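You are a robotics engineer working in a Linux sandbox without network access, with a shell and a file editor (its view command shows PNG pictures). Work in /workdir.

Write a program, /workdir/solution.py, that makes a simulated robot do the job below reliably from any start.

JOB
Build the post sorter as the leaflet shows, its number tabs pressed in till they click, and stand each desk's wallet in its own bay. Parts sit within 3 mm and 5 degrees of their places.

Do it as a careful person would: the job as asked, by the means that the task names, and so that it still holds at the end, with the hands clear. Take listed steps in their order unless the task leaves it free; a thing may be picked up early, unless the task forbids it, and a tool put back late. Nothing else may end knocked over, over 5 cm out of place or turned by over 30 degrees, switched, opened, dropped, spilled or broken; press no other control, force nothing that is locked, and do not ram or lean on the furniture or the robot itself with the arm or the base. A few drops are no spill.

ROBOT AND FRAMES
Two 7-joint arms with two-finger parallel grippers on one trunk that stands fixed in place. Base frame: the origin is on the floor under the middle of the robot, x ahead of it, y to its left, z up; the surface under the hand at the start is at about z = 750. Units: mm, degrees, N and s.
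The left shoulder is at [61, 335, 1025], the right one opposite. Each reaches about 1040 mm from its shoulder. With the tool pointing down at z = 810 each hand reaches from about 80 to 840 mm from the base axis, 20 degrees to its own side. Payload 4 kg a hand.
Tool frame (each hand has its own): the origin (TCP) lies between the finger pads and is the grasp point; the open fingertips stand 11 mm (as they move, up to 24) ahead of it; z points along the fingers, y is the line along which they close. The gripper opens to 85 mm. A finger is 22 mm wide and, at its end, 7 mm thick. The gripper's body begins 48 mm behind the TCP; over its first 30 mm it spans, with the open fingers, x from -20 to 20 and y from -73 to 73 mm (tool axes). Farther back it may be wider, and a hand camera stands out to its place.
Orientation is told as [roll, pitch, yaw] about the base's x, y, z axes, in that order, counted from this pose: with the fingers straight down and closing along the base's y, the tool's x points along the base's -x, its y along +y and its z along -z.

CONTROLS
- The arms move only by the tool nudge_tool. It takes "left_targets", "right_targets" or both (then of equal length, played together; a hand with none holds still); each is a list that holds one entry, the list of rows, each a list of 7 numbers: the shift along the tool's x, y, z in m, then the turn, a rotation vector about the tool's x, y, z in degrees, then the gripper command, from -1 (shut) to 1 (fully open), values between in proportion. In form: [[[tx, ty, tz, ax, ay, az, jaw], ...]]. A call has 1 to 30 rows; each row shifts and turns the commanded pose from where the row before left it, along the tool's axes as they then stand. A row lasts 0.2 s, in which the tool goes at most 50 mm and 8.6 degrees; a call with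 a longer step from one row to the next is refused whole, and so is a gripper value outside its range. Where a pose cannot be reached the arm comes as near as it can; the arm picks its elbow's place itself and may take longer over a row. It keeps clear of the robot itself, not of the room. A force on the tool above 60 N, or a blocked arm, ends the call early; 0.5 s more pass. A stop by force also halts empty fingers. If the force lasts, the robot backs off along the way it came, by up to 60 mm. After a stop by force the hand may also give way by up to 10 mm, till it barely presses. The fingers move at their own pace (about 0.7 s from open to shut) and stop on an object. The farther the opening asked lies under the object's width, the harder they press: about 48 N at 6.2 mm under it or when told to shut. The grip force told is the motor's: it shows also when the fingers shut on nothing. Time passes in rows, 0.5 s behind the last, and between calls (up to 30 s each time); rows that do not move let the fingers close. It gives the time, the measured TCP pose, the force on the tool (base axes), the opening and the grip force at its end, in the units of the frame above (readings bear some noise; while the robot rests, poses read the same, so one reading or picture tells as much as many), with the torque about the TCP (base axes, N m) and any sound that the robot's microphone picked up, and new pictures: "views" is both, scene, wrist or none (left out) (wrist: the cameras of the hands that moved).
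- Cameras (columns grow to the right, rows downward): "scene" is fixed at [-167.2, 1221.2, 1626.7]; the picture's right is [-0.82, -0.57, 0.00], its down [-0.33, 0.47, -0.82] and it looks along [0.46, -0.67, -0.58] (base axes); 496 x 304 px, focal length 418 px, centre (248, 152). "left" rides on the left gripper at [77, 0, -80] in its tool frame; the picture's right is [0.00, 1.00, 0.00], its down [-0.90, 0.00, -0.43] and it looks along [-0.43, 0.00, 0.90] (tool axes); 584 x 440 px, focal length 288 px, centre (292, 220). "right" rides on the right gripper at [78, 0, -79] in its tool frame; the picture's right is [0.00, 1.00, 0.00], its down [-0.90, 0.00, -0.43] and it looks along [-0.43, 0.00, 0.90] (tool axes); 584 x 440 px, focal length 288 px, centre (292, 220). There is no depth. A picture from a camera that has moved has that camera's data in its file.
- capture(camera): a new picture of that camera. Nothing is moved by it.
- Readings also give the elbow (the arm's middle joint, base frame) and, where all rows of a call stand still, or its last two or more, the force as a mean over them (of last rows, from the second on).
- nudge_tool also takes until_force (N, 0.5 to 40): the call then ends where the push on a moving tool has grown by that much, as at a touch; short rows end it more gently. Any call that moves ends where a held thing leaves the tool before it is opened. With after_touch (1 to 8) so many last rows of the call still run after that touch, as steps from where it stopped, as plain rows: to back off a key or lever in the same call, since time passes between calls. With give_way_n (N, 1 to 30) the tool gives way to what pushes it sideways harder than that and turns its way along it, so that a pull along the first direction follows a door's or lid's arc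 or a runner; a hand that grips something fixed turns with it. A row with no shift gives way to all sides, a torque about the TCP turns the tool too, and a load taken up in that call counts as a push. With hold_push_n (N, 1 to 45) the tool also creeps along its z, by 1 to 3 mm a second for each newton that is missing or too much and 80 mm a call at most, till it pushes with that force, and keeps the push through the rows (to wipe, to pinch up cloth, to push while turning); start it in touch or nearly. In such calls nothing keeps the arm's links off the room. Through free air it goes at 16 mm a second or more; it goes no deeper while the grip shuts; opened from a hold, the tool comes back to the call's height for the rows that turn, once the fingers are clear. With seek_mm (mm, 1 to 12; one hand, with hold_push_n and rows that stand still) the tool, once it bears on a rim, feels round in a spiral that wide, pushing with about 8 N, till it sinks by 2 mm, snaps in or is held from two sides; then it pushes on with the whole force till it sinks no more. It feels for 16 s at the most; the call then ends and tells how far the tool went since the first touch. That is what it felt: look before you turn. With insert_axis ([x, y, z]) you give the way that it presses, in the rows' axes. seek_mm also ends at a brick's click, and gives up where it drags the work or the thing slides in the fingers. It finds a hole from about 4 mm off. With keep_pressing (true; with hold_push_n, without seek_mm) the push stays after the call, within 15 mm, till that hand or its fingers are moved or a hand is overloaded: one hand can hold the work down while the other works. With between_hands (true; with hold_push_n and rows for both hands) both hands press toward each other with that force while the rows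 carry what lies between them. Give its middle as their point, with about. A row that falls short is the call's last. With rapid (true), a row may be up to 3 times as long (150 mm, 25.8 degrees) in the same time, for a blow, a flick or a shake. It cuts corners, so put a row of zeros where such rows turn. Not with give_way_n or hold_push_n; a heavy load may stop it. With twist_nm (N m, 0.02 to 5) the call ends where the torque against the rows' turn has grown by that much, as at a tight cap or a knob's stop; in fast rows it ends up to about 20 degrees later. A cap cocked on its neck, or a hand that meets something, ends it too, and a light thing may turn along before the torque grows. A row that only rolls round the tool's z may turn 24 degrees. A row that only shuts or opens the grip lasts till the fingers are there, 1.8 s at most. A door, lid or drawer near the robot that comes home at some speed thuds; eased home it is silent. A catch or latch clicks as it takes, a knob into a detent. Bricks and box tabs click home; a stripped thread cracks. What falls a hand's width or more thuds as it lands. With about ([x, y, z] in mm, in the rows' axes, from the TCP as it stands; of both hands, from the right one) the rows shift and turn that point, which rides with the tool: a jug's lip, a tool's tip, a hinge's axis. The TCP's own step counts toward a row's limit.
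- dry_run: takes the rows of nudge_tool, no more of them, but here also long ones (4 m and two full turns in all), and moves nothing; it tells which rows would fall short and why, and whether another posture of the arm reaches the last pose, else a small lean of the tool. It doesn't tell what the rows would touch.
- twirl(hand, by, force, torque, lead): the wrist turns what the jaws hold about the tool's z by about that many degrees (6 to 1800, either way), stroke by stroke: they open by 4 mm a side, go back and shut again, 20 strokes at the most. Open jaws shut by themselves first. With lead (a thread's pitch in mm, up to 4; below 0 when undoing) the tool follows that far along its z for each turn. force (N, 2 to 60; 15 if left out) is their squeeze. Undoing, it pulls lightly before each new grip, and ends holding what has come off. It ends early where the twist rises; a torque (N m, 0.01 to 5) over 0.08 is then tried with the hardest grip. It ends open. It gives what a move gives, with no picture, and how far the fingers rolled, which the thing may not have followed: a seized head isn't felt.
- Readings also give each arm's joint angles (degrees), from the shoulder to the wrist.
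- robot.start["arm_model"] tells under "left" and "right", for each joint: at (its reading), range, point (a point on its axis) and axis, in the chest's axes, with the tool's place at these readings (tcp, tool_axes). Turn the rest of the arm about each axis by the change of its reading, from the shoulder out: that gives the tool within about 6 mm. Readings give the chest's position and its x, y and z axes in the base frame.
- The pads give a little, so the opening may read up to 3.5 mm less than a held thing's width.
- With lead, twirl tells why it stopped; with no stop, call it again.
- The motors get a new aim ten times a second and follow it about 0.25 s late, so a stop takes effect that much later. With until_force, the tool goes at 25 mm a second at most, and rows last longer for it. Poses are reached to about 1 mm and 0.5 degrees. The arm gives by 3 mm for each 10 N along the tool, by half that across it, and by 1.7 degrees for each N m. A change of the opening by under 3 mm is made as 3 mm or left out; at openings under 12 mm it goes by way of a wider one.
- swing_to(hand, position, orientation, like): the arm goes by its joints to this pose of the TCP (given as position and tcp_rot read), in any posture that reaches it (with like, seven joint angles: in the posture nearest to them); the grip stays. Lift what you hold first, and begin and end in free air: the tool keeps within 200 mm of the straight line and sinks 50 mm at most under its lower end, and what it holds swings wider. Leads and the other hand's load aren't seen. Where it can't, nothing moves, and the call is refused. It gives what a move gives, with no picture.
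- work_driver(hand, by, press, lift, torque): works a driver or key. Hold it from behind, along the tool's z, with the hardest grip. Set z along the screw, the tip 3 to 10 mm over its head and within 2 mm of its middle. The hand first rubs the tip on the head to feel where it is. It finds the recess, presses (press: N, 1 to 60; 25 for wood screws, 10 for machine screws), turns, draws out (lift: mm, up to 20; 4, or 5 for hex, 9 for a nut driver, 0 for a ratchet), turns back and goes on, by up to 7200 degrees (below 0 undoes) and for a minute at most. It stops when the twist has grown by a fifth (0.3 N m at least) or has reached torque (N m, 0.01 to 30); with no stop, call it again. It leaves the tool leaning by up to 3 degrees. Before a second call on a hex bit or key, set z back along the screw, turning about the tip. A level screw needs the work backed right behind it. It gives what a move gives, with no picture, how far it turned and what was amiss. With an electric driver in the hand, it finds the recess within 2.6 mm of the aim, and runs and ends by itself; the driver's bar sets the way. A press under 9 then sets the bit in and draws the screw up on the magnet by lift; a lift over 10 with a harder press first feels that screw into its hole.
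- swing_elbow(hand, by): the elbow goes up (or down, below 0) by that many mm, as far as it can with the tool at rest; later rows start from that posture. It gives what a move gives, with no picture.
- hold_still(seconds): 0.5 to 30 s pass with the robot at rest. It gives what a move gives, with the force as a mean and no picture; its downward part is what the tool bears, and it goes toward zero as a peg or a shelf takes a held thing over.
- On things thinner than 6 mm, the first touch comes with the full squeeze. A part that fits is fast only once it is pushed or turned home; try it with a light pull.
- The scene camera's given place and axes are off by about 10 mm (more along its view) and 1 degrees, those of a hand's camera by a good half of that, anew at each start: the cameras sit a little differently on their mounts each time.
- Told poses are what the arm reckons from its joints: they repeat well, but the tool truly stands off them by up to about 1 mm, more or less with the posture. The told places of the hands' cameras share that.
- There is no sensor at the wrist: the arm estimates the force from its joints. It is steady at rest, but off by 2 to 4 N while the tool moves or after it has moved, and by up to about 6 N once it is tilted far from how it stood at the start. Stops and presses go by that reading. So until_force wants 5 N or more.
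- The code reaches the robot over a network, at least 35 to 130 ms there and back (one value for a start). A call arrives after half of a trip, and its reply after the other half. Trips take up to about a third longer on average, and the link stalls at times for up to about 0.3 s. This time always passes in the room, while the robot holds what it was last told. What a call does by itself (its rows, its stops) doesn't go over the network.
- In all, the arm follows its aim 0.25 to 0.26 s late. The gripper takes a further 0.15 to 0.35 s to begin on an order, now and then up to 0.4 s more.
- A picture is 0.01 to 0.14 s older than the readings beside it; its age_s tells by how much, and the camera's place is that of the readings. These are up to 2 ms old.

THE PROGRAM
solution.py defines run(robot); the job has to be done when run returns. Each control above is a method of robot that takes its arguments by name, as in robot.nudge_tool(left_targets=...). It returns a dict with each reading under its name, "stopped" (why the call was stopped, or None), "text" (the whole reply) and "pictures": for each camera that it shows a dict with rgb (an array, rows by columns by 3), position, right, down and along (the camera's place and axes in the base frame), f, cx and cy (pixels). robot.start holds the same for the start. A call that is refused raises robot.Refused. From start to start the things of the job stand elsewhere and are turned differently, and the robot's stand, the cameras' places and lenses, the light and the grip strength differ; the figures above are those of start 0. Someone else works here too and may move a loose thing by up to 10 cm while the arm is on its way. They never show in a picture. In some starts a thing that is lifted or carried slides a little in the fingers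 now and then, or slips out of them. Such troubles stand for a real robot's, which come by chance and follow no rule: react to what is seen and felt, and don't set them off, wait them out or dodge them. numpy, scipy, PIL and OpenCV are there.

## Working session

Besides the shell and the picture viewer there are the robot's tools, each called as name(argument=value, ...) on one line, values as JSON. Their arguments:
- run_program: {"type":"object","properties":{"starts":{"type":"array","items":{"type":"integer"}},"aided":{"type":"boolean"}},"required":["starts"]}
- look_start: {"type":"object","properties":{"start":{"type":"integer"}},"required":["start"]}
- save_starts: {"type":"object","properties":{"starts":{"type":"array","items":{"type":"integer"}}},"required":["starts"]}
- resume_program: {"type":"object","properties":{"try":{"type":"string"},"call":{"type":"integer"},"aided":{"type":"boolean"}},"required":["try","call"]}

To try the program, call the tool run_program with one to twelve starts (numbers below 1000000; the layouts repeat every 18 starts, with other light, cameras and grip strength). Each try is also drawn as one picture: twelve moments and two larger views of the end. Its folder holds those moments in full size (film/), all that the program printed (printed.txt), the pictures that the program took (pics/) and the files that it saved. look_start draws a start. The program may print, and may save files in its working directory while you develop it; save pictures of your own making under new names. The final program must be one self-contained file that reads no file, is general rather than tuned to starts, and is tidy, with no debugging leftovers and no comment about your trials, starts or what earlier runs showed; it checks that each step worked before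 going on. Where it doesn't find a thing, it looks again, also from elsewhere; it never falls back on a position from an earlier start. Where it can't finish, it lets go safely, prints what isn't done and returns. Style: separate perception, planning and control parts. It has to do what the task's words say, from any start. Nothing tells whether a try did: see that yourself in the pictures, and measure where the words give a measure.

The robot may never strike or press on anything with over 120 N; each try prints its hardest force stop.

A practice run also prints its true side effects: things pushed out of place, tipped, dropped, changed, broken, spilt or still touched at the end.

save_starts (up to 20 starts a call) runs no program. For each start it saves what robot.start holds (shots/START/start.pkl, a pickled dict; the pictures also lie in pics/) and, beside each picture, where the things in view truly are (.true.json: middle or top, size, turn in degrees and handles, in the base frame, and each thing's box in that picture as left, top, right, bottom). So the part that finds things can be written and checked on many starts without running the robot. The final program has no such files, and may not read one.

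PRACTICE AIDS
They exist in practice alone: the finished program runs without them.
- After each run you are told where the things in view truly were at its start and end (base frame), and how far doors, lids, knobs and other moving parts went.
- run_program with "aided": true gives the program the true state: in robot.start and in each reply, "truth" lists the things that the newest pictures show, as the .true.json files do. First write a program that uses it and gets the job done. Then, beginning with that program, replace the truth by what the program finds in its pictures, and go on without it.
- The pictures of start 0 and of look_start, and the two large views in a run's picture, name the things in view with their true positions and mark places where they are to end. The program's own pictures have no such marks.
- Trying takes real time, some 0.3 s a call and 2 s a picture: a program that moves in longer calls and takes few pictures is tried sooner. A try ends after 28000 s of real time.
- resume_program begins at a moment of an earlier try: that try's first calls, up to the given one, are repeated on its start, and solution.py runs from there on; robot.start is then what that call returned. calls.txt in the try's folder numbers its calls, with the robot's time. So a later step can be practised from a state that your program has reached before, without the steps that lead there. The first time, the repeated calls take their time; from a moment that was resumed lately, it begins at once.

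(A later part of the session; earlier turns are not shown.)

run_program(starts=[19,20,21,23])

```text
start 19: the program ran to its end; ended at 1032 s after 608 calls; force stops 0; side effects: none; picture: runs/021_start19/film.png
truly, at the start (base frame, mm): sorter base middle [590.0, 360.0, 766.0], turned -86.0 degrees; bay divider middle [590.0, 787.0, 809.0], turned -111.0 degrees; end wall middle [578.0, 756.0, 809.0], turned -111.0 degrees; bay divider middle [566.0, 726.0, 809.0], turned -111.0 degrees; bay divider middle [554.0, 695.0, 809.0], turned -111.0 degrees; end wall middle [542.0, 664.0, 809.0], turned -111.0 degrees; bay divider middle [530.0, 634.0, 809.0], turned -111.0 degrees; bay divider middle [518.0, 603.0, 809.0], turned -111.0 degrees; comb rail middle [351.0, 635.0, 763.0], turned -97.0 degrees; red post wallet middle [611.0, 56.0, 811.0], turned -88.0 degrees; orange post wallet middle [613.0, -20.0, 811.0], turned -88.0 degrees; yellow post wallet middle [608.0, 170.0, 811.0], turned -88.0 degrees; green post wallet middle [612.0, 18.0, 811.0], turned -88.0 degrees; blue post wallet middle [609.0, 132.0, 811.0], turned -88.0 degrees; purple post wallet middle [610.0, 94.0, 811.0], turned -88.0 degrees; red number tab middle [381.0, 16.0, 757.0], turned -95.0 degrees
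truly, at the end (base frame, mm): sorter base middle [590.0, 360.0, 766.0], turned -86.0 degrees; bay divider middle [605.0, 445.0, 811.0], turned -86.0 degrees; end wall middle [602.0, 487.0, 811.0], turned -86.0 degrees; bay divider middle [608.0, 403.0, 811.0], turned -86.0 degrees; bay divider middle [611.0, 362.0, 811.0], turned -86.0 degrees; end wall middle [621.0, 236.0, 811.0], turned -86.0 degrees; bay divider middle [614.0, 320.0, 811.0], turned -86.0 degrees; bay divider middle [618.0, 278.0, 811.0], turned -86.0 degrees; comb rail middle [694.0, 368.0, 862.0], turned -86.0 degrees; red post wallet middle [589.0, 465.0, 827.0], turned -86.0 degrees; orange post wallet middle [593.0, 423.0, 827.0], turned -86.0 degrees; yellow post wallet middle [595.0, 381.0, 827.0], turned -86.0 degrees; green post wallet middle [599.0, 339.0, 827.0], turned -86.0 degrees; blue post wallet middle [602.0, 297.0, 827.0], turned -86.0 degrees; purple post wallet middle [605.0, 256.0, 827.0], turned -86.0 degrees; red number tab middle [475.0, 457.0, 777.0], turned -86.0 degrees
solution.py:1907: RuntimeWarning: invalid value encountered in arccos
  trace(Hand, 'take', lambda r, b, s, th, g: f'{th.name} {s.side} tilt {np.degrees(np.arccos(-s.pose[2,2])):.0f} w {s.width:.1f}/{g.width:.1f} cost {g.cost:.0f} off {dstep(g.tool, s.hold)} t={s.reading["time"]:.0f}')
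purple tab: the fingers did not shut on the purple tab
real 1313 calls 608 {'swing_to': 23, 'nudge_tool': 1164, 'capture': 45}

start 20: the program ran to its end; ended at 1193 s after 669 calls; force stops 0; side effects: none; picture: runs/021_start20/film.png
truly, at the start (base frame, mm): sorter base middle [415.0, 464.0, 766.0], turned -87.0 degrees; bay divider middle [383.0, 908.0, 809.0], turned -85.0 degrees; end wall middle [385.0, 875.0, 809.0], turned -85.0 degrees; bay divider middle [388.0, 842.0, 809.0], turned -85.0 degrees; bay divider middle [391.0, 809.0, 809.0], turned -85.0 degrees; end wall middle [393.0, 776.0, 809.0], turned -85.0 degrees; bay divider middle [396.0, 743.0, 809.0], turned -85.0 degrees; bay divider middle [399.0, 710.0, 809.0], turned -85.0 degrees; comb rail middle [224.0, 741.0, 763.0], turned 94.0 degrees; red post wallet middle [519.0, 150.0, 811.0], turned -79.0 degrees; orange post wallet middle [534.0, 76.0, 811.0], turned -79.0 degrees; yellow post wallet middle [497.0, 262.0, 811.0], turned -79.0 degrees; green post wallet middle [526.0, 113.0, 811.0], turned -79.0 degrees; blue post wallet middle [504.0, 225.0, 811.0], turned -79.0 degrees; purple post wallet middle [512.0, 188.0, 811.0], turned -79.0 degrees; red number tab middle [493.0, -2.0, 757.0], turned -146.0 degrees
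truly, at the end (base frame, mm): sorter base middle [415.0, 463.0, 766.0], turned -87.0 degrees; bay divider middle [432.0, 548.0, 811.0], turned -87.0 degrees; end wall middle [430.0, 590.0, 811.0], turned -87.0 degrees; bay divider middle [436.0, 465.0, 811.0], turned -87.0 degrees; bay divider middle [434.0, 506.0, 811.0], turned -87.0 degrees; end wall middle [442.0, 339.0, 811.0], turned -87.0 degrees; bay divider middle [438.0, 423.0, 811.0], turned -87.0 degrees; bay divider middle [440.0, 381.0, 811.0], turned -87.0 degrees; comb rail middle [518.0, 469.0, 862.0], turned 93.0 degrees; red post wallet middle [415.0, 568.0, 827.0], turned -87.0 degrees; orange post wallet middle [418.0, 526.0, 827.0], turned -87.0 degrees; yellow post wallet middle [420.0, 484.0, 827.0], turned -87.0 degrees; green post wallet middle [422.0, 442.0, 827.0], turned -87.0 degrees; blue post wallet middle [425.0, 401.0, 827.0], turned -87.0 degrees; purple post wallet middle [426.0, 359.0, 827.0], turned -87.0 degrees; red number tab middle [303.0, 563.0, 777.0], turned -87.0 degrees
red tab: the red tab is not where it was
green tab: the green tab is not where it was
blue tab: the left arm finds no way to [299. 158. 816.]
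purple tab: the purple tab is not where it was
real 1529 calls 669 {'swing_to': 44, 'nudge_tool': 1317, 'capture': 55}

start 21: the program ran to its end; ended at 1322 s after 736 calls; force stops 0; side effects: none; picture: runs/021_start21/film.png
truly, at the start (base frame, mm): sorter base middle [531.0, 320.0, 766.0], turned -84.0 degrees; bay divider middle [529.0, 761.0, 809.0], turned -67.0 degrees; end wall middle [542.0, 730.0, 809.0], turned -67.0 degrees; bay divider middle [555.0, 700.0, 809.0], turned -67.0 degrees; bay divider middle [568.0, 670.0, 809.0], turned -67.0 degrees; end wall middle [581.0, 639.0, 809.0], turned -67.0 degrees; bay divider middle [594.0, 609.0, 809.0], turned -67.0 degrees; bay divider middle [607.0, 579.0, 809.0], turned -67.0 degrees; comb rail middle [393.0, 644.0, 763.0], turned 91.0 degrees; red post wallet middle [622.0, 22.0, 811.0], turned -91.0 degrees; orange post wallet middle [620.0, -54.0, 811.0], turned -91.0 degrees; yellow post wallet middle [624.0, 136.0, 811.0], turned -91.0 degrees; green post wallet middle [621.0, -16.0, 811.0], turned -91.0 degrees; blue post wallet middle [623.0, 98.0, 811.0], turned -91.0 degrees; purple post wallet middle [622.0, 60.0, 811.0], turned -91.0 degrees; red number tab middle [328.0, 167.0, 757.0], turned 128.0 degrees
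truly, at the end (base frame, mm): sorter base middle [531.0, 320.0, 766.0], turned -84.0 degrees; bay divider middle [542.0, 406.0, 811.0], turned -84.0 degrees; end wall middle [538.0, 447.0, 811.0], turned -84.0 degrees; bay divider middle [547.0, 364.0, 811.0], turned -84.0 degrees; bay divider middle [551.0, 322.0, 811.0], turned -84.0 degrees; end wall middle [564.0, 197.0, 811.0], turned -84.0 degrees; bay divider middle [555.0, 280.0, 811.0], turned -84.0 degrees; bay divider middle [560.0, 238.0, 811.0], turned -84.0 degrees; comb rail middle [633.0, 331.0, 862.0], turned 96.0 degrees; red post wallet middle [524.0, 424.0, 827.0], turned -84.0 degrees; orange post wallet middle [525.0, 382.0, 833.0], turned -84.0 degrees; yellow post wallet middle [534.0, 342.0, 827.0], turned -84.0 degrees; green post wallet middle [538.0, 299.0, 827.0], turned -84.0 degrees; blue post wallet middle [544.0, 258.0, 827.0], turned -84.0 degrees; purple post wallet middle [549.0, 216.0, 827.0], turned -84.0 degrees; red number tab middle [413.0, 413.0, 777.0], turned 96.0 degrees
orange tab: there is no way to take the orange tab
orange tab: there is no way to take the orange tab
blue tab: the blue tab slipped out of the fingers
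orange tab: the orange tab slipped out of the fingers
real 1699 calls 736 {'swing_to': 47, 'nudge_tool': 1510, 'capture': 65}

start 23: the program ran to its end; ended at 1085 s after 638 calls; force stops 0; side effects: none; picture: runs/021_start23/film.png
truly, at the start (base frame, mm): sorter base middle [481.0, 229.0, 766.0], turned -95.0 degrees; bay divider middle [561.0, 635.0, 809.0], turned -84.0 degrees; end wall middle [564.0, 602.0, 809.0], turned -84.0 degrees; bay divider middle [568.0, 569.0, 809.0], turned -84.0 degrees; bay divider middle [571.0, 536.0, 809.0], turned -84.0 degrees; end wall middle [575.0, 503.0, 809.0], turned -84.0 degrees; bay divider middle [578.0, 470.0, 809.0], turned -84.0 degrees; bay divider middle [581.0, 438.0, 809.0], turned -84.0 degrees; comb rail middle [392.0, 570.0, 763.0], turned -82.0 degrees; red post wallet middle [565.0, -133.0, 811.0], turned -111.0 degrees; orange post wallet middle [538.0, -204.0, 811.0], turned -111.0 degrees; yellow post wallet middle [605.0, -26.0, 811.0], turned -111.0 degrees; green post wallet middle [551.0, -168.0, 811.0], turned -111.0 degrees; blue post wallet middle [592.0, -62.0, 811.0], turned -111.0 degrees; purple post wallet middle [578.0, -97.0, 811.0], turned -111.0 degrees; red number tab middle [274.0, -48.0, 757.0], turned -61.0 degrees
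truly, at the end (base frame, mm): sorter base middle [481.0, 229.0, 766.0], turned -95.0 degrees; bay divider middle [509.0, 311.0, 811.0], turned -95.0 degrees; end wall middle [512.0, 353.0, 811.0], turned -95.0 degrees; bay divider middle [505.0, 269.0, 811.0], turned -95.0 degrees; bay divider middle [502.0, 227.0, 811.0], turned -95.0 degrees; end wall middle [491.0, 102.0, 811.0], turned -95.0 degrees; bay divider middle [498.0, 185.0, 811.0], turned -95.0 degrees; bay divider middle [495.0, 143.0, 811.0], turned -95.0 degrees; comb rail middle [584.0, 221.0, 862.0], turned -95.0 degrees; red post wallet middle [495.0, 333.0, 827.0], turned -95.0 degrees; orange post wallet middle [493.0, 291.0, 827.0], turned -95.0 degrees; yellow post wallet middle [489.0, 250.0, 827.0], turned -95.0 degrees; green post wallet middle [488.0, 208.0, 827.0], turned -95.0 degrees; blue post wallet middle [482.0, 165.0, 827.0], turned -95.0 degrees; purple post wallet middle [480.0, 124.0, 827.0], turned -95.0 degrees; red number tab middle [382.0, 342.0, 777.0], turned -95.0 degrees

real 1408 calls 638 {'nudge_tool': 1276, 'swing_to': 14, 'capture': 52}
```

```bash
cd /workdir && ls runs | tail -20 && wc -l src/*.py
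```

```text
012_start15
012_start16
012_start17
012_start9
013_start0
014_start0
015_start0
015_start1
015_start4
016_start0
017_start0
018_start0
018_start4
019_start0
019_start4
020_start0
021_start19
021_start20
021_start21
021_start23
  124 src/00_head.py
  204 src/10_shapes.py
  265 src/20_perception.py
  143 src/22_tabs.py
  121 src/30_kinematics.py
  287 src/32_planning.py
  288 src/40_control.py
  188 src/45_scout.py
  230 src/50_job.py
 1850 total
```

```bash
cd /workdir && cat src/50_job.py
```

```text
# ======================================================================================
# The job
# ======================================================================================

ROUNDS = 3  # how often the things left over from a step are gone through
SEARCH = [(0, 0), (0, 0), (1.5, 1), (-1.5, -1), (-1.5, 1.5), (1.5, -1.5)]  # round a place


@dataclass
class Seating:
    """How a kind of part goes into its place."""
    depth: float  # from its first touch to its place
    ledge: tuple  # a shift from its place by which it comes to rest at that first touch
    force: float
    proud: float = 2.5  # how high above its place it may stay
    leeway: float = 3.0  # how far beside it


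PLATE_SEATING = Seating(14.1, (7, 0), 18)
RAIL_SEATING = Seating(16, (8, -14), 15)
TAB_SEATING = Seating(10, (0, -6), 15, proud=5.5)  # it stays on its catch until it is pressed
WALLET_SEATING = Seating(95.2, (PITCH / 2, 0), 7, proud=9, leeway=16)


class Job:
    def __init__(self, robot):
        self.world = World()
        self.left, self.right = (Hand(robot, side, self.world) for side in ("left", "right"))
        self.left.partner, self.right.partner = self.right, self.left
        self.scout = Scout(self.world, self.left, self.right)
        self.stages = [(self.fit_plate, list(END_WALLS)), (self.fit_plate, list(DIVIDERS)),
                       (self.fit_rail, ["rail"]), (self.fit_tab, [f"{desk} tab" for desk in DESKS]),
                       (self.file_wallet, [f"{desk} wallet" for desk in DESKS])]

    def work_through(self, step, names):
        """Does the step for each of the things; what fails is tried again after the others."""
        tried = set()
        for name in [name for _ in range(ROUNDS) for name in names for _ in range(2)]:
            if name in names:
                try:
                    step(self.world[name], name in tried)
                    names.remove(name)
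                except Trouble as trouble:
                    print(f"{name}: {trouble}")
                    tried.add(name)
                    self.put_back()
        if names:
            raise Trouble(f"no try did for: {', '.join(names)}")

    def put_back(self):
        """Sets down what a hand still holds: where it was taken, or else right below."""
        for arm in (self.left, self.right):
            with contextlib.suppress(Trouble):
                if arm.load:
                    arm.go(shift(z=30) @ arm.origin @ arm.hold)
            with contextlib.suppress(Trouble):
                if arm.load:
                    arm.lower(at_height(arm.load.pose, arm.origin[2, 3]), 8, beyond=25)
                    arm.release(arm.width + 12)

    def pick(self, arm, thing, grip):
        if not self.scout.confirm(arm.approach(thing, grip), thing):
            raise Trouble(f"the {thing.name} is not where it was")
        arm.take(thing, grip)

    def mount(self, thing, carry, seating):
        """Takes a part to the base, feels it into its place and lets go."""
        if carry is None:
            raise Trouble(f"there is no way to carry the {thing.name}")
        arm, base = self.left, self.world["base"]
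        seat = inverse(base.pose) @ carry.goal
        self.pick(arm, thing, carry.grip)
        arm.sounds = ""
        for offset in SEARCH:
            self.hover(seat, seating)
            goal = base.pose @ shift(*offset) @ seat
            above = arm.lower(goal, seating.force)
            if "snap" not in arm.sounds and above > seating.proud:
                above = arm.seek(goal, seating.force)
            if "snap" in arm.sounds or -4 < above <= seating.proud:
                arm.release(carry.grip.opening)
                thing.pose, thing.carrier = base.pose @ seat, base
                return
            if abs(above - seating.depth) > 1.5:
                self.gauge(seat, seating)
        raise Trouble(f"the {thing.name} does not go in")

    def hover(self, seat, seating):
        """Holds the load over its place on the base, and measures the base from there."""
        arm, base = self.left, self.world["base"]
        for _ in range(3):
            tool = shift(z=seating.depth + 18) @ base.pose @ seat @ arm.hold
            if np.linalg.norm((tool - arm.aim)[:2, 3]) < 25:
                arm.move(at_height(arm.aim, tool[2, 3]), mm=20)
            else:
                arm.go(tool)
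            if self.scout.confirm_sorter(arm.look()):
                return
            self.scout.refind(base)
        raise Trouble("the base does not show clearly")

    def gauge(self, seat, seating):
        """Feels how far the load has slid down in the fingers, by resting it beside its place."""
        arm, base = self.left, self.world["base"]
        self.hover(seat, seating)
        slid = arm.lower(base.pose @ shift(*seating.ledge, seating.depth) @ seat, 6)
        if -4 < slid < 17:
            arm.hold = inverse(seat) @ shift(z=slid) @ seat @ arm.hold

    def is_in_place(self, thing, seat, leeway):
        """Looks whether a part sits in its place: from where the hand is, and if need be from higher up."""
        arm, base = self.left, self.world["base"]
        for yaw in (None, 150, 210):
            view = arm.look() if yaw is None else arm.look_at(position(thing), [260, 340], [thing], yaw)
            if (self.scout.confirm_sorter(view) and self.scout.confirm(view, thing)
                    and distance(thing.pose, base.pose @ seat) < leeway):
                return True
        return False

    def fit_part(self, thing, grips, seats, seating):
        """Puts a part into one of its seats on the base, which differ only in their turn."""
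        base = self.world["base"]
        if thing.carrier is base and self.is_in_place(thing, seats[0], seating.leeway):
            return
        self.mount(thing, self.left.choose(thing, grips, [base.pose @ seat for seat in seats]), seating)
        if not self.is_in_place(thing, seats[0], seating.leeway):
            raise Trouble(f"the {thing.name} is not seen in its place")

    def fit_plate(self, plate, again):
        if again:
            self.scout.refind(plate.carrier)
        self.fit_part(plate, plate_grips(plate), [(END_WALLS | DIVIDERS)[plate.name]], PLATE_SEATING)

    def fit_rail(self, rail, again):
        if again:
            self.scout.refind(rail.carrier or rail)
        if not rail.carrier:
            self.scout.measure_rail()
        self.fit_part(rail, rail_grips(), both_ways(RAIL_PLACE), RAIL_SEATING)

    def file_wallet(self, wallet, again):
        if again:
            self.scout.refind(wallet.carrier)
        self.fit_part(wallet, wallet_grips(), both_ways(BAYS[desk_of(wallet)]), WALLET_SEATING)

    def fit_tab(self, tab, again):
        if again and not tab.is_lost:
            self.scout.confirm(self.arm_near(tab).look(), tab)
        for _ in range(8):
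            if tab.is_lost:
                self.scout.search_tab(desk_of(tab), position(tab))
            socket = self.world["base"].pose @ SOCKETS[desk_of(tab)]
            if distance(tab.pose, socket) < 4:
                return self.press_home(tab)
            if carry := is_upright(tab.pose) and self.left.choose(tab, face_grips(), both_ways(socket)):
                self.mount(tab, carry, TAB_SEATING)
            else:
                self.set_on_stand(tab)
        raise Trouble(f"the {tab.name} cannot be stood up")

    def arm_near(self, thing):
        return min((self.left, self.right), key=lambda arm: distance(arm.aim, thing.pose))

    def press_home(self, tab):
        """Presses a tab in its socket till it clicks."""
        arm, base = self.left, self.world["base"]
        socket = base.pose @ SOCKETS[desk_of(tab)]
        tool = min((socket @ grip_pose((0, 0, 10.5), (0, way), 0, 0) for way in (-1, 1)),
                   key=lambda tool: angle_between(tool, arm.aim))
        if np.linalg.norm((tool - arm.aim)[:2, 3]) > 6:
            arm.go(shift(z=35) @ tool)
        for force in (25, 45, 45):
            if "snap" in arm.sounds:
                break
            above = arm.press(tool, force)
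        else:
            if "snap" not in arm.sounds and above > 1.3:
                raise Trouble(f"the {tab.name} does not click")
        arm.move(shift(z=35) @ tool)
        tab.pose, tab.carrier = socket, base
        if not self.is_in_place(tab, SOCKETS[desk_of(tab)], TAB_SEATING.leeway):
            raise Trouble(f"the {tab.name} is not seen in its place")

    def set_on_stand(self, tab):
        """Stands a tab on the stand; where it lies too awkwardly for that, lays it there handily."""
        upright, lying = (places_on_stand(self.world, tab, rest) for rest in ("upright", "lying"))
        obstacles, handy = Obstacles(self.world.boxes(tab)), {}

        def is_handy(pose):
            if id(pose) not in handy:
                laid, start = Thing(tab.name, TAB, pose), self.left.kinematics.parked()
                grips = [grip for grip in tab_grips(pose) if grip.cost == 0]
                carry = best_carry(start, laid, grips, upright, obstacles)
                handy[id(pose)] = carry is not None and carry.cost < 4
            return handy[id(pose)]

        for wish, arm in itertools.product(([upright], [lying, is_handy]), (self.left, self.right)):
            if carry := arm.choose(tab, tab_grips(tab.pose), *wish):
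                self.pick(arm, tab, carry.grip)
                arm.go(shift(z=20) @ carry.goal @ arm.hold)
                arm.lower(carry.goal, 6)
                arm.release(carry.grip.opening)
                tab.pose = carry.goal
                return
        self.draw_out(tab)

    def draw_out(self, tab):
        """Slides a tab out of a corner that is too tight for the open fingers."""
        for arm in (self.right, self.left):
            if drag := plan_drag(arm.kinematics.parked(), tab, self.world):
                arm.park()
                arm.set_fingers(0)
                arm.go(shift(z=50) @ drag[0])
                if not self.scout.confirm(arm.look(), tab):
                    raise Trouble(f"the {tab.name} is not where it was")
                arm.drag(tab, *drag)
                self.scout.confirm(arm.look(), tab)
                return
        raise Trouble(f"there is no way to take the {tab.name}")


def run(robot):
    job = Job(robot)
    try:
        job.scout.survey()
        for step, names in job.stages:
            job.work_through(step, names)
    except Trouble as trouble:
        print(f"Stopped: {trouble}")
    job.left.park()
```

```bash
cd /workdir && cat src/00_head.py src/10_shapes.py
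```

```text
"""Builds the post sorter as its leaflet shows and stands the wallets in their bays.

The left hand does the work with its own camera; the right hand is parked.
Parts of this file: geometry, the things' shapes, perception, planning, control, the job.
Units are mm, degrees and N. A pose is a 4 x 4 matrix.
"""
import contextlib
import copy
import functools
import itertools
from dataclasses import dataclass

import cv2
import numpy as np
from scipy import ndimage
from scipy.optimize import least_squares, linear_sum_assignment
from scipy.spatial.transform import Rotation


class Trouble(Exception):
    """A step did not work out."""


# ======================================================================================
# Geometry
# ======================================================================================

def shift(x=0.0, y=0.0, z=0.0):
    pose = np.eye(4)
    pose[:3, 3] = x, y, z
    return pose


def turn(x=0.0, y=0.0, z=0.0):
    """The turn by a rotation vector."""
    pose = np.eye(4)
    pose[:3, :3] = cv2.Rodrigues(np.radians([x, y, z]))[0]
    return pose


def place(x, y, z, yaw):
    return shift(x, y, z) @ turn(z=yaw)


def nudge(step):
    """The pose for six numbers: a shift and a rotation vector."""
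    return shift(*step[:3]) @ turn(*step[3:6])


def step_of(pose):
    """The six numbers of a pose: the inverse of nudge."""
    return np.r_[pose[:3, 3], Rotation.from_matrix(pose[:3, :3]).as_rotvec(degrees=True)]


def inverse(pose):
    back = np.eye(4)
    back[:3, :3] = pose[:3, :3].T
    back[:3, 3] = -pose[:3, :3].T @ pose[:3, 3]
    return back


def apply(pose, points):
    return np.asarray(points, float) @ pose[:3, :3].T + pose[:3, 3]


def wrap(angle, period=360.0):
    return (angle + period / 2) % period - period / 2


def yaw_of(pose):
    """The twist of a pose about the vertical."""
    return np.degrees(np.arctan2(pose[1, 0] - pose[0, 1], pose[0, 0] + pose[1, 1]))


def distance(a, b):
    return float(np.linalg.norm(a[:3, 3] - b[:3, 3]))


def angle_between(a, b):
    return float(np.linalg.norm(step_of(inverse(a) @ b)[3:]))


def at_height(pose, z):
    return shift(z=z - pose[2, 3]) @ pose


DOWN = np.diag([-1.0, 1.0, -1.0, 1.0])  # the tool with its fingers straight down
CORNERS = np.array(list(itertools.product((-1, 1), repeat=3)))


@dataclass
class Box:
    pose: np.ndarray
    half: np.ndarray

    @staticmethod
    def spanning(x, y, z):
        low, high = np.sort([x, y, z], axis=1).T.astype(float)
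        return Box(shift(*(low + high) / 2), (high - low) / 2)

    def moved(self, pose):
        return Box(pose @ self.pose, self.half)

    def grown(self, by):
        return Box(self.pose, self.half + by)

    def gap_to(self, points):
        """Signed distance of points from the box."""
        out = np.abs(apply(inverse(self.pose), points)) - self.half
        return np.linalg.norm(np.maximum(out, 0), axis=-1) + np.minimum(out.max(-1), 0)

    def hides(self, eye, points):
        """Which points lie behind the box as seen from eye."""
        back = inverse(self.pose)
        start = apply(back, eye)
        ray = apply(back, points) - start
        ray[np.abs(ray) < 1e-9] = 1e-9
        a, b = (-self.half - start) / ray, (self.half - start) / ray
        enter, leave = np.minimum(a, b).max(-1), np.maximum(a, b).min(-1)
        return (enter < leave) & (enter < 1) & (leave > 0)


def moved(boxes, pose):
    return [box.moved(pose) for box in boxes]
# ======================================================================================
# The things' shapes, and their places on the base as the leaflet shows them
# ======================================================================================

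TABLE = 750.0
DESKS = ("red", "orange", "yellow", "green", "blue", "purple")  # 007 to 012, left to right
PITCH = 42.0  # from bay to bay
DECK = 19.5  # the base's upper face above the table


class Shape:
    """A solid made of boxes, and samples of the edges that show in a picture.

    An outline is (corners, sign): with sign 1 the picture is darker to the left of the way
    along the corners, as seen from above; with 0 that is not known.
    """

    def __init__(self, boxes, outlines, spacing=4.0):
        self.boxes, self.outlines = boxes, outlines
        points, tangents, signs = [], [], []
        for corners, sign in outlines:
            for a, b in itertools.pairwise(np.array(corners, float)):
                length = np.linalg.norm(b - a)
                end = min(1.5 / length, 0.35)
                for share in np.linspace(end, 1 - end, max(3, round(length / spacing))):
                    points.append(a + share * (b - a))
                    tangents.append((b - a) / length)
                    signs.append(sign)
        self.points, self.tangents, self.signs = map(np.array, (points, tangents, signs))
        ways = np.abs(self.tangents.reshape(-1, 3)).argmax(1)
        self.weights = np.bincount(ways)[ways] ** -0.7  # the few edges across a long thing count more

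    @staticmethod
    def joined(parts):
        """One shape from pairs of a shape and its pose, without the outlines of holes that are filled."""
        boxes, outlines = [], []
        for shape, pose in parts[::-1]:
            for corners, sign in shape.outlines:
                corners = apply(pose, corners)
                if all(box.gap_to(corners).max() > 1.5 for box in boxes):
                    outlines.append((corners, sign))
            boxes += moved(shape.boxes, pose)
        return Shape(boxes, outlines)


def rectangle(x, y, z, sign=0):
    corners = [(x[0], y[0]), (x[1], y[0]), (x[1], y[1]), (x[0], y[1]), (x[0], y[0])]
    return [(*corner, z) for corner in corners], sign


def around(middle, size):
    return middle - size / 2, middle + size / 2


def box_outlines(x, y, z):
    posts = [([(a, b, z[0]), (a, b, z[1])], 0) for a in x for b in y]
    return [rectangle(x, y, z[0]), rectangle(x, y, z[1]), *posts]


def block(x, y, z, spacing=4.0):
    return Shape([Box.spanning(x, y, z)], box_outlines(x, y, z), spacing)


def base_shape():
    """Origin on the table under its middle, x to the right, y to the back."""
    x, y, lip, stops = around(0, 280), around(0, 246), around(-80, 5.3), around(93.6, 4.3)
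    boxes = [Box.spanning(x, y, (0, DECK)), Box.spanning(x, lip, (0, 31.6))]
    outlines = [rectangle(x, y, DECK), rectangle(x, lip, 31.6)]
    for k in range(-3, 4):
        outlines.append(rectangle(around(k * PITCH, 6.4 if abs(k) == 3 else 4.3), (-51, 69), DECK, 1))
    for k in np.arange(6) - 2.5:
        outlines.append(rectangle(around(k * PITCH, 24.4), around(-108, 10.5), DECK, 1))
        outlines.append(rectangle(around(k * PITCH, 27), stops, 31.6))
        boxes.append(Box.spanning(around(k * PITCH, 27), stops, (0, 31.6)))
    return Shape(boxes, outlines)


def plate_shape(thickness):
    """Origin on the top edge, halfway along the plate; y to the high end."""
    x = around(0, thickness)
    runs = [((-96.5, -45.6), (-41, 0), (76.5, 0)), ((77, -8), (90, -8)), ((90.4, 0), (96.3, 0))]
    outlines = [([(side, y, z) for y, z in run], 0) for side in x for run in runs]
    outlines += [([(x[0], y, z), (x[1], y, z)], 0) for y, z in (*runs[0], *runs[2])]
    slope = Box.spanning(x, (-71.8, 0), (-36, 0)).moved(shift(0, -41, 0) @ turn(x=39.4))
    boxes = [Box.spanning(x, (-41, 76.3), (-94, 0)), Box.spanning(x, (76.3, 96.5), (-94, -8)),
             Box.spanning(x, (-96.5, -41), (-94, -45.6)), Box.spanning(x, (90.4, 96.5), (-8, 0)),
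             Box.spanning(x, (-71.5, 47.5), (-109, -94)), slope]
    return Shape(boxes, outlines)


def rail_shape():
    """Origin in the middle of the top face, which is brighter than the shadows beside it."""
    x, y, z = around(0, 276), around(0, 12), (-26, 0)
    sides = [([(138 * way, -6 * way, 0), (-138 * way, -6 * way, 0)], 1) for way in (-1, 1)]
    ends = [([(end, -6, 0), (end, 6, 0), (end, 6, -26), (end, -6, -26), (end, -6, 0)], 0) for end in x]
    return Shape([Box.spanning(x, y, z)], sides + ends)


def stand_shape():
    """The wooden stand for the tabs; origin on the table under its middle."""
    x, y = around(0, 200), around(0, 84)
    holes = [rectangle(around(a, 25.6), around(b, 11.6), STAND_TOP, 1) for a, b in STAND_HOLES]
    return Shape([Box.spanning(x, y, (0, STAND_TOP))], [rectangle(x, y, STAND_TOP), *holes])


def desk_shape():
    """The desk's front right corner: x to the back along the gap to the next desk."""
    edges = [([(0, -150, 0), (0, -4, 0), (140, -4, 0)], 1), ([(140, 4, 0), (0, 4, 0), (0, 200, 0)], 1)]
    return Shape([Box.spanning((148, 800), (-6, 6), (0, 200))], edges)  # the box is the partition


def tab_shape():
    """Origin in the middle of the head, x along its width, y through its faces, z up."""
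    parts = (around(0, 34), around(0, 14), around(0, 21)), (around(0, 23.6), around(0, 9.6), (-20.5, -10.5))
    head, tongue = (box_outlines(*part) for part in parts)
    return Shape([Box.spanning(*part) for part in parts], head + tongue[:1] + tongue[2:], spacing=2.0)


STAND_TOP = 13.0
STAND_HOLES = [(x, y) for x in (-66, 0, 66) for y in (-24, 24)]
BASE, STAND, DESK, TAB = base_shape(), stand_shape(), desk_shape(), tab_shape()
DIVIDER, END_WALL = plate_shape(4), plate_shape(6)
RAIL = rail_shape()
WALLET = block(around(0, 14), around(0, 161.5), (-114, 0))  # origin in the middle of the top face
PLATE_RACK = block(around(0, 230), around(-6, 180), (0, 17.7))
WALLET_RACK = block(around(0, 236), around(0, 184), (0, 30))
PLATE_SEATS = [shift(33 * k, 0, 113) for k in range(-3, 4)]  # in their rack
WALLET_SEATS = [shift(38 * k, 0, 118) for k in np.arange(6) - 2.5]

END_WALLS = {f"{side} end wall": shift(PITCH * k, 20.6, 114.7) for side, k in (("left", -3), ("right", 3))}
DIVIDERS = {f"divider {k + 3}": shift(PITCH * k, 20.6, 114.7) for k in range(-2, 3)}
RAIL_PLACE = shift(0, 103.9, 124.7)
SOCKETS = {desk: shift(PITCH * (k - 2.5), -108, DECK + 10.5) for k, desk in enumerate(DESKS)}
BAYS = {desk: shift(PITCH * (k - 2.5), 7, DECK + 114) for k, desk in enumerate(DESKS)}


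def fingertip(width):
    """How far the fingertips stand ahead of the tool's origin at an opening."""
    return float(np.interp(width, (0, 20, 45, 65, 85), (24.3, 24, 22, 18, 11)))


def fingers(width):
    """The fingers and their links as boxes in the tool's frame, for an opening."""
    half, tip = width / 2, fingertip(width)
    knuckle = np.interp(width, (0, 45, 85), (63, 69, 75))
    boxes = []
    for side in (-1, 1):
        for x, y, z in ((11, (half, half + 6.5), (tip - 7, tip)),
                        (11, (half, half + 13), (tip - 38, tip - 7)),
                        (13.5, (half, min(half + 34, knuckle)), (tip - 58, tip - 38)),
                        (13.5, (half, min(half + 50, knuckle)), (tip - 72, tip - 58)),
                        (13.5, (half, knuckle), (-90, tip - 72)),
                        (20, (half / 2, half + 24), (-90, tip - 50))):
            boxes.append(Box.spanning((-x, x), (side * y[0], side * y[1]), z))
    return boxes


PALM = [Box.spanning((-38, 38), (-45, 45), (-140, -85)),
        Box.spanning((-57, 98), (-20, 20), (-120, -85)),  # with the camera
        Box.spanning((-46, 80), (-46, 46), (-170, -140)),
        Box.spanning((-46, 46), (-46, 46), (-350, -170))]  # the wrist


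@dataclass(eq=False)
class Thing:
    name: str
    shape: Shape
    pose: np.ndarray
    carrier: "Thing" = None  # what it stands in
    is_lost: bool = False  # then pose tells only where to look first

    @property
    def boxes(self):
        return [] if self.is_lost else moved(self.shape.boxes, self.pose)


class World:
    """Where the things are believed to be."""

    def __init__(self):
        self.things = {}

    def __getitem__(self, name):
        return self.things[name]

    def add(self, name, shape, pose, carrier=None):
        thing = self.things.setdefault(name, Thing(name, shape, pose))
        thing.pose, thing.carrier, thing.is_lost = pose, carrier, False
        return thing

    def boxes(self, *but):
        return [box for thing in self.things.values() if thing not in but for box in thing.boxes]

    def riders(self, carrier):
        return [thing for thing in self.things.values() if thing.carrier is carrier]

    def shape_of(self, group):
        """The shape of several things together, in the frame of the first."""
        return Shape.joined([(thing.shape, inverse(group[0].pose) @ thing.pose) for thing in group])

    def move(self, carrier, pose):
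        for thing in self.riders(carrier):
            thing.pose = pose @ inverse(carrier.pose) @ thing.pose
        carrier.pose = pose
```

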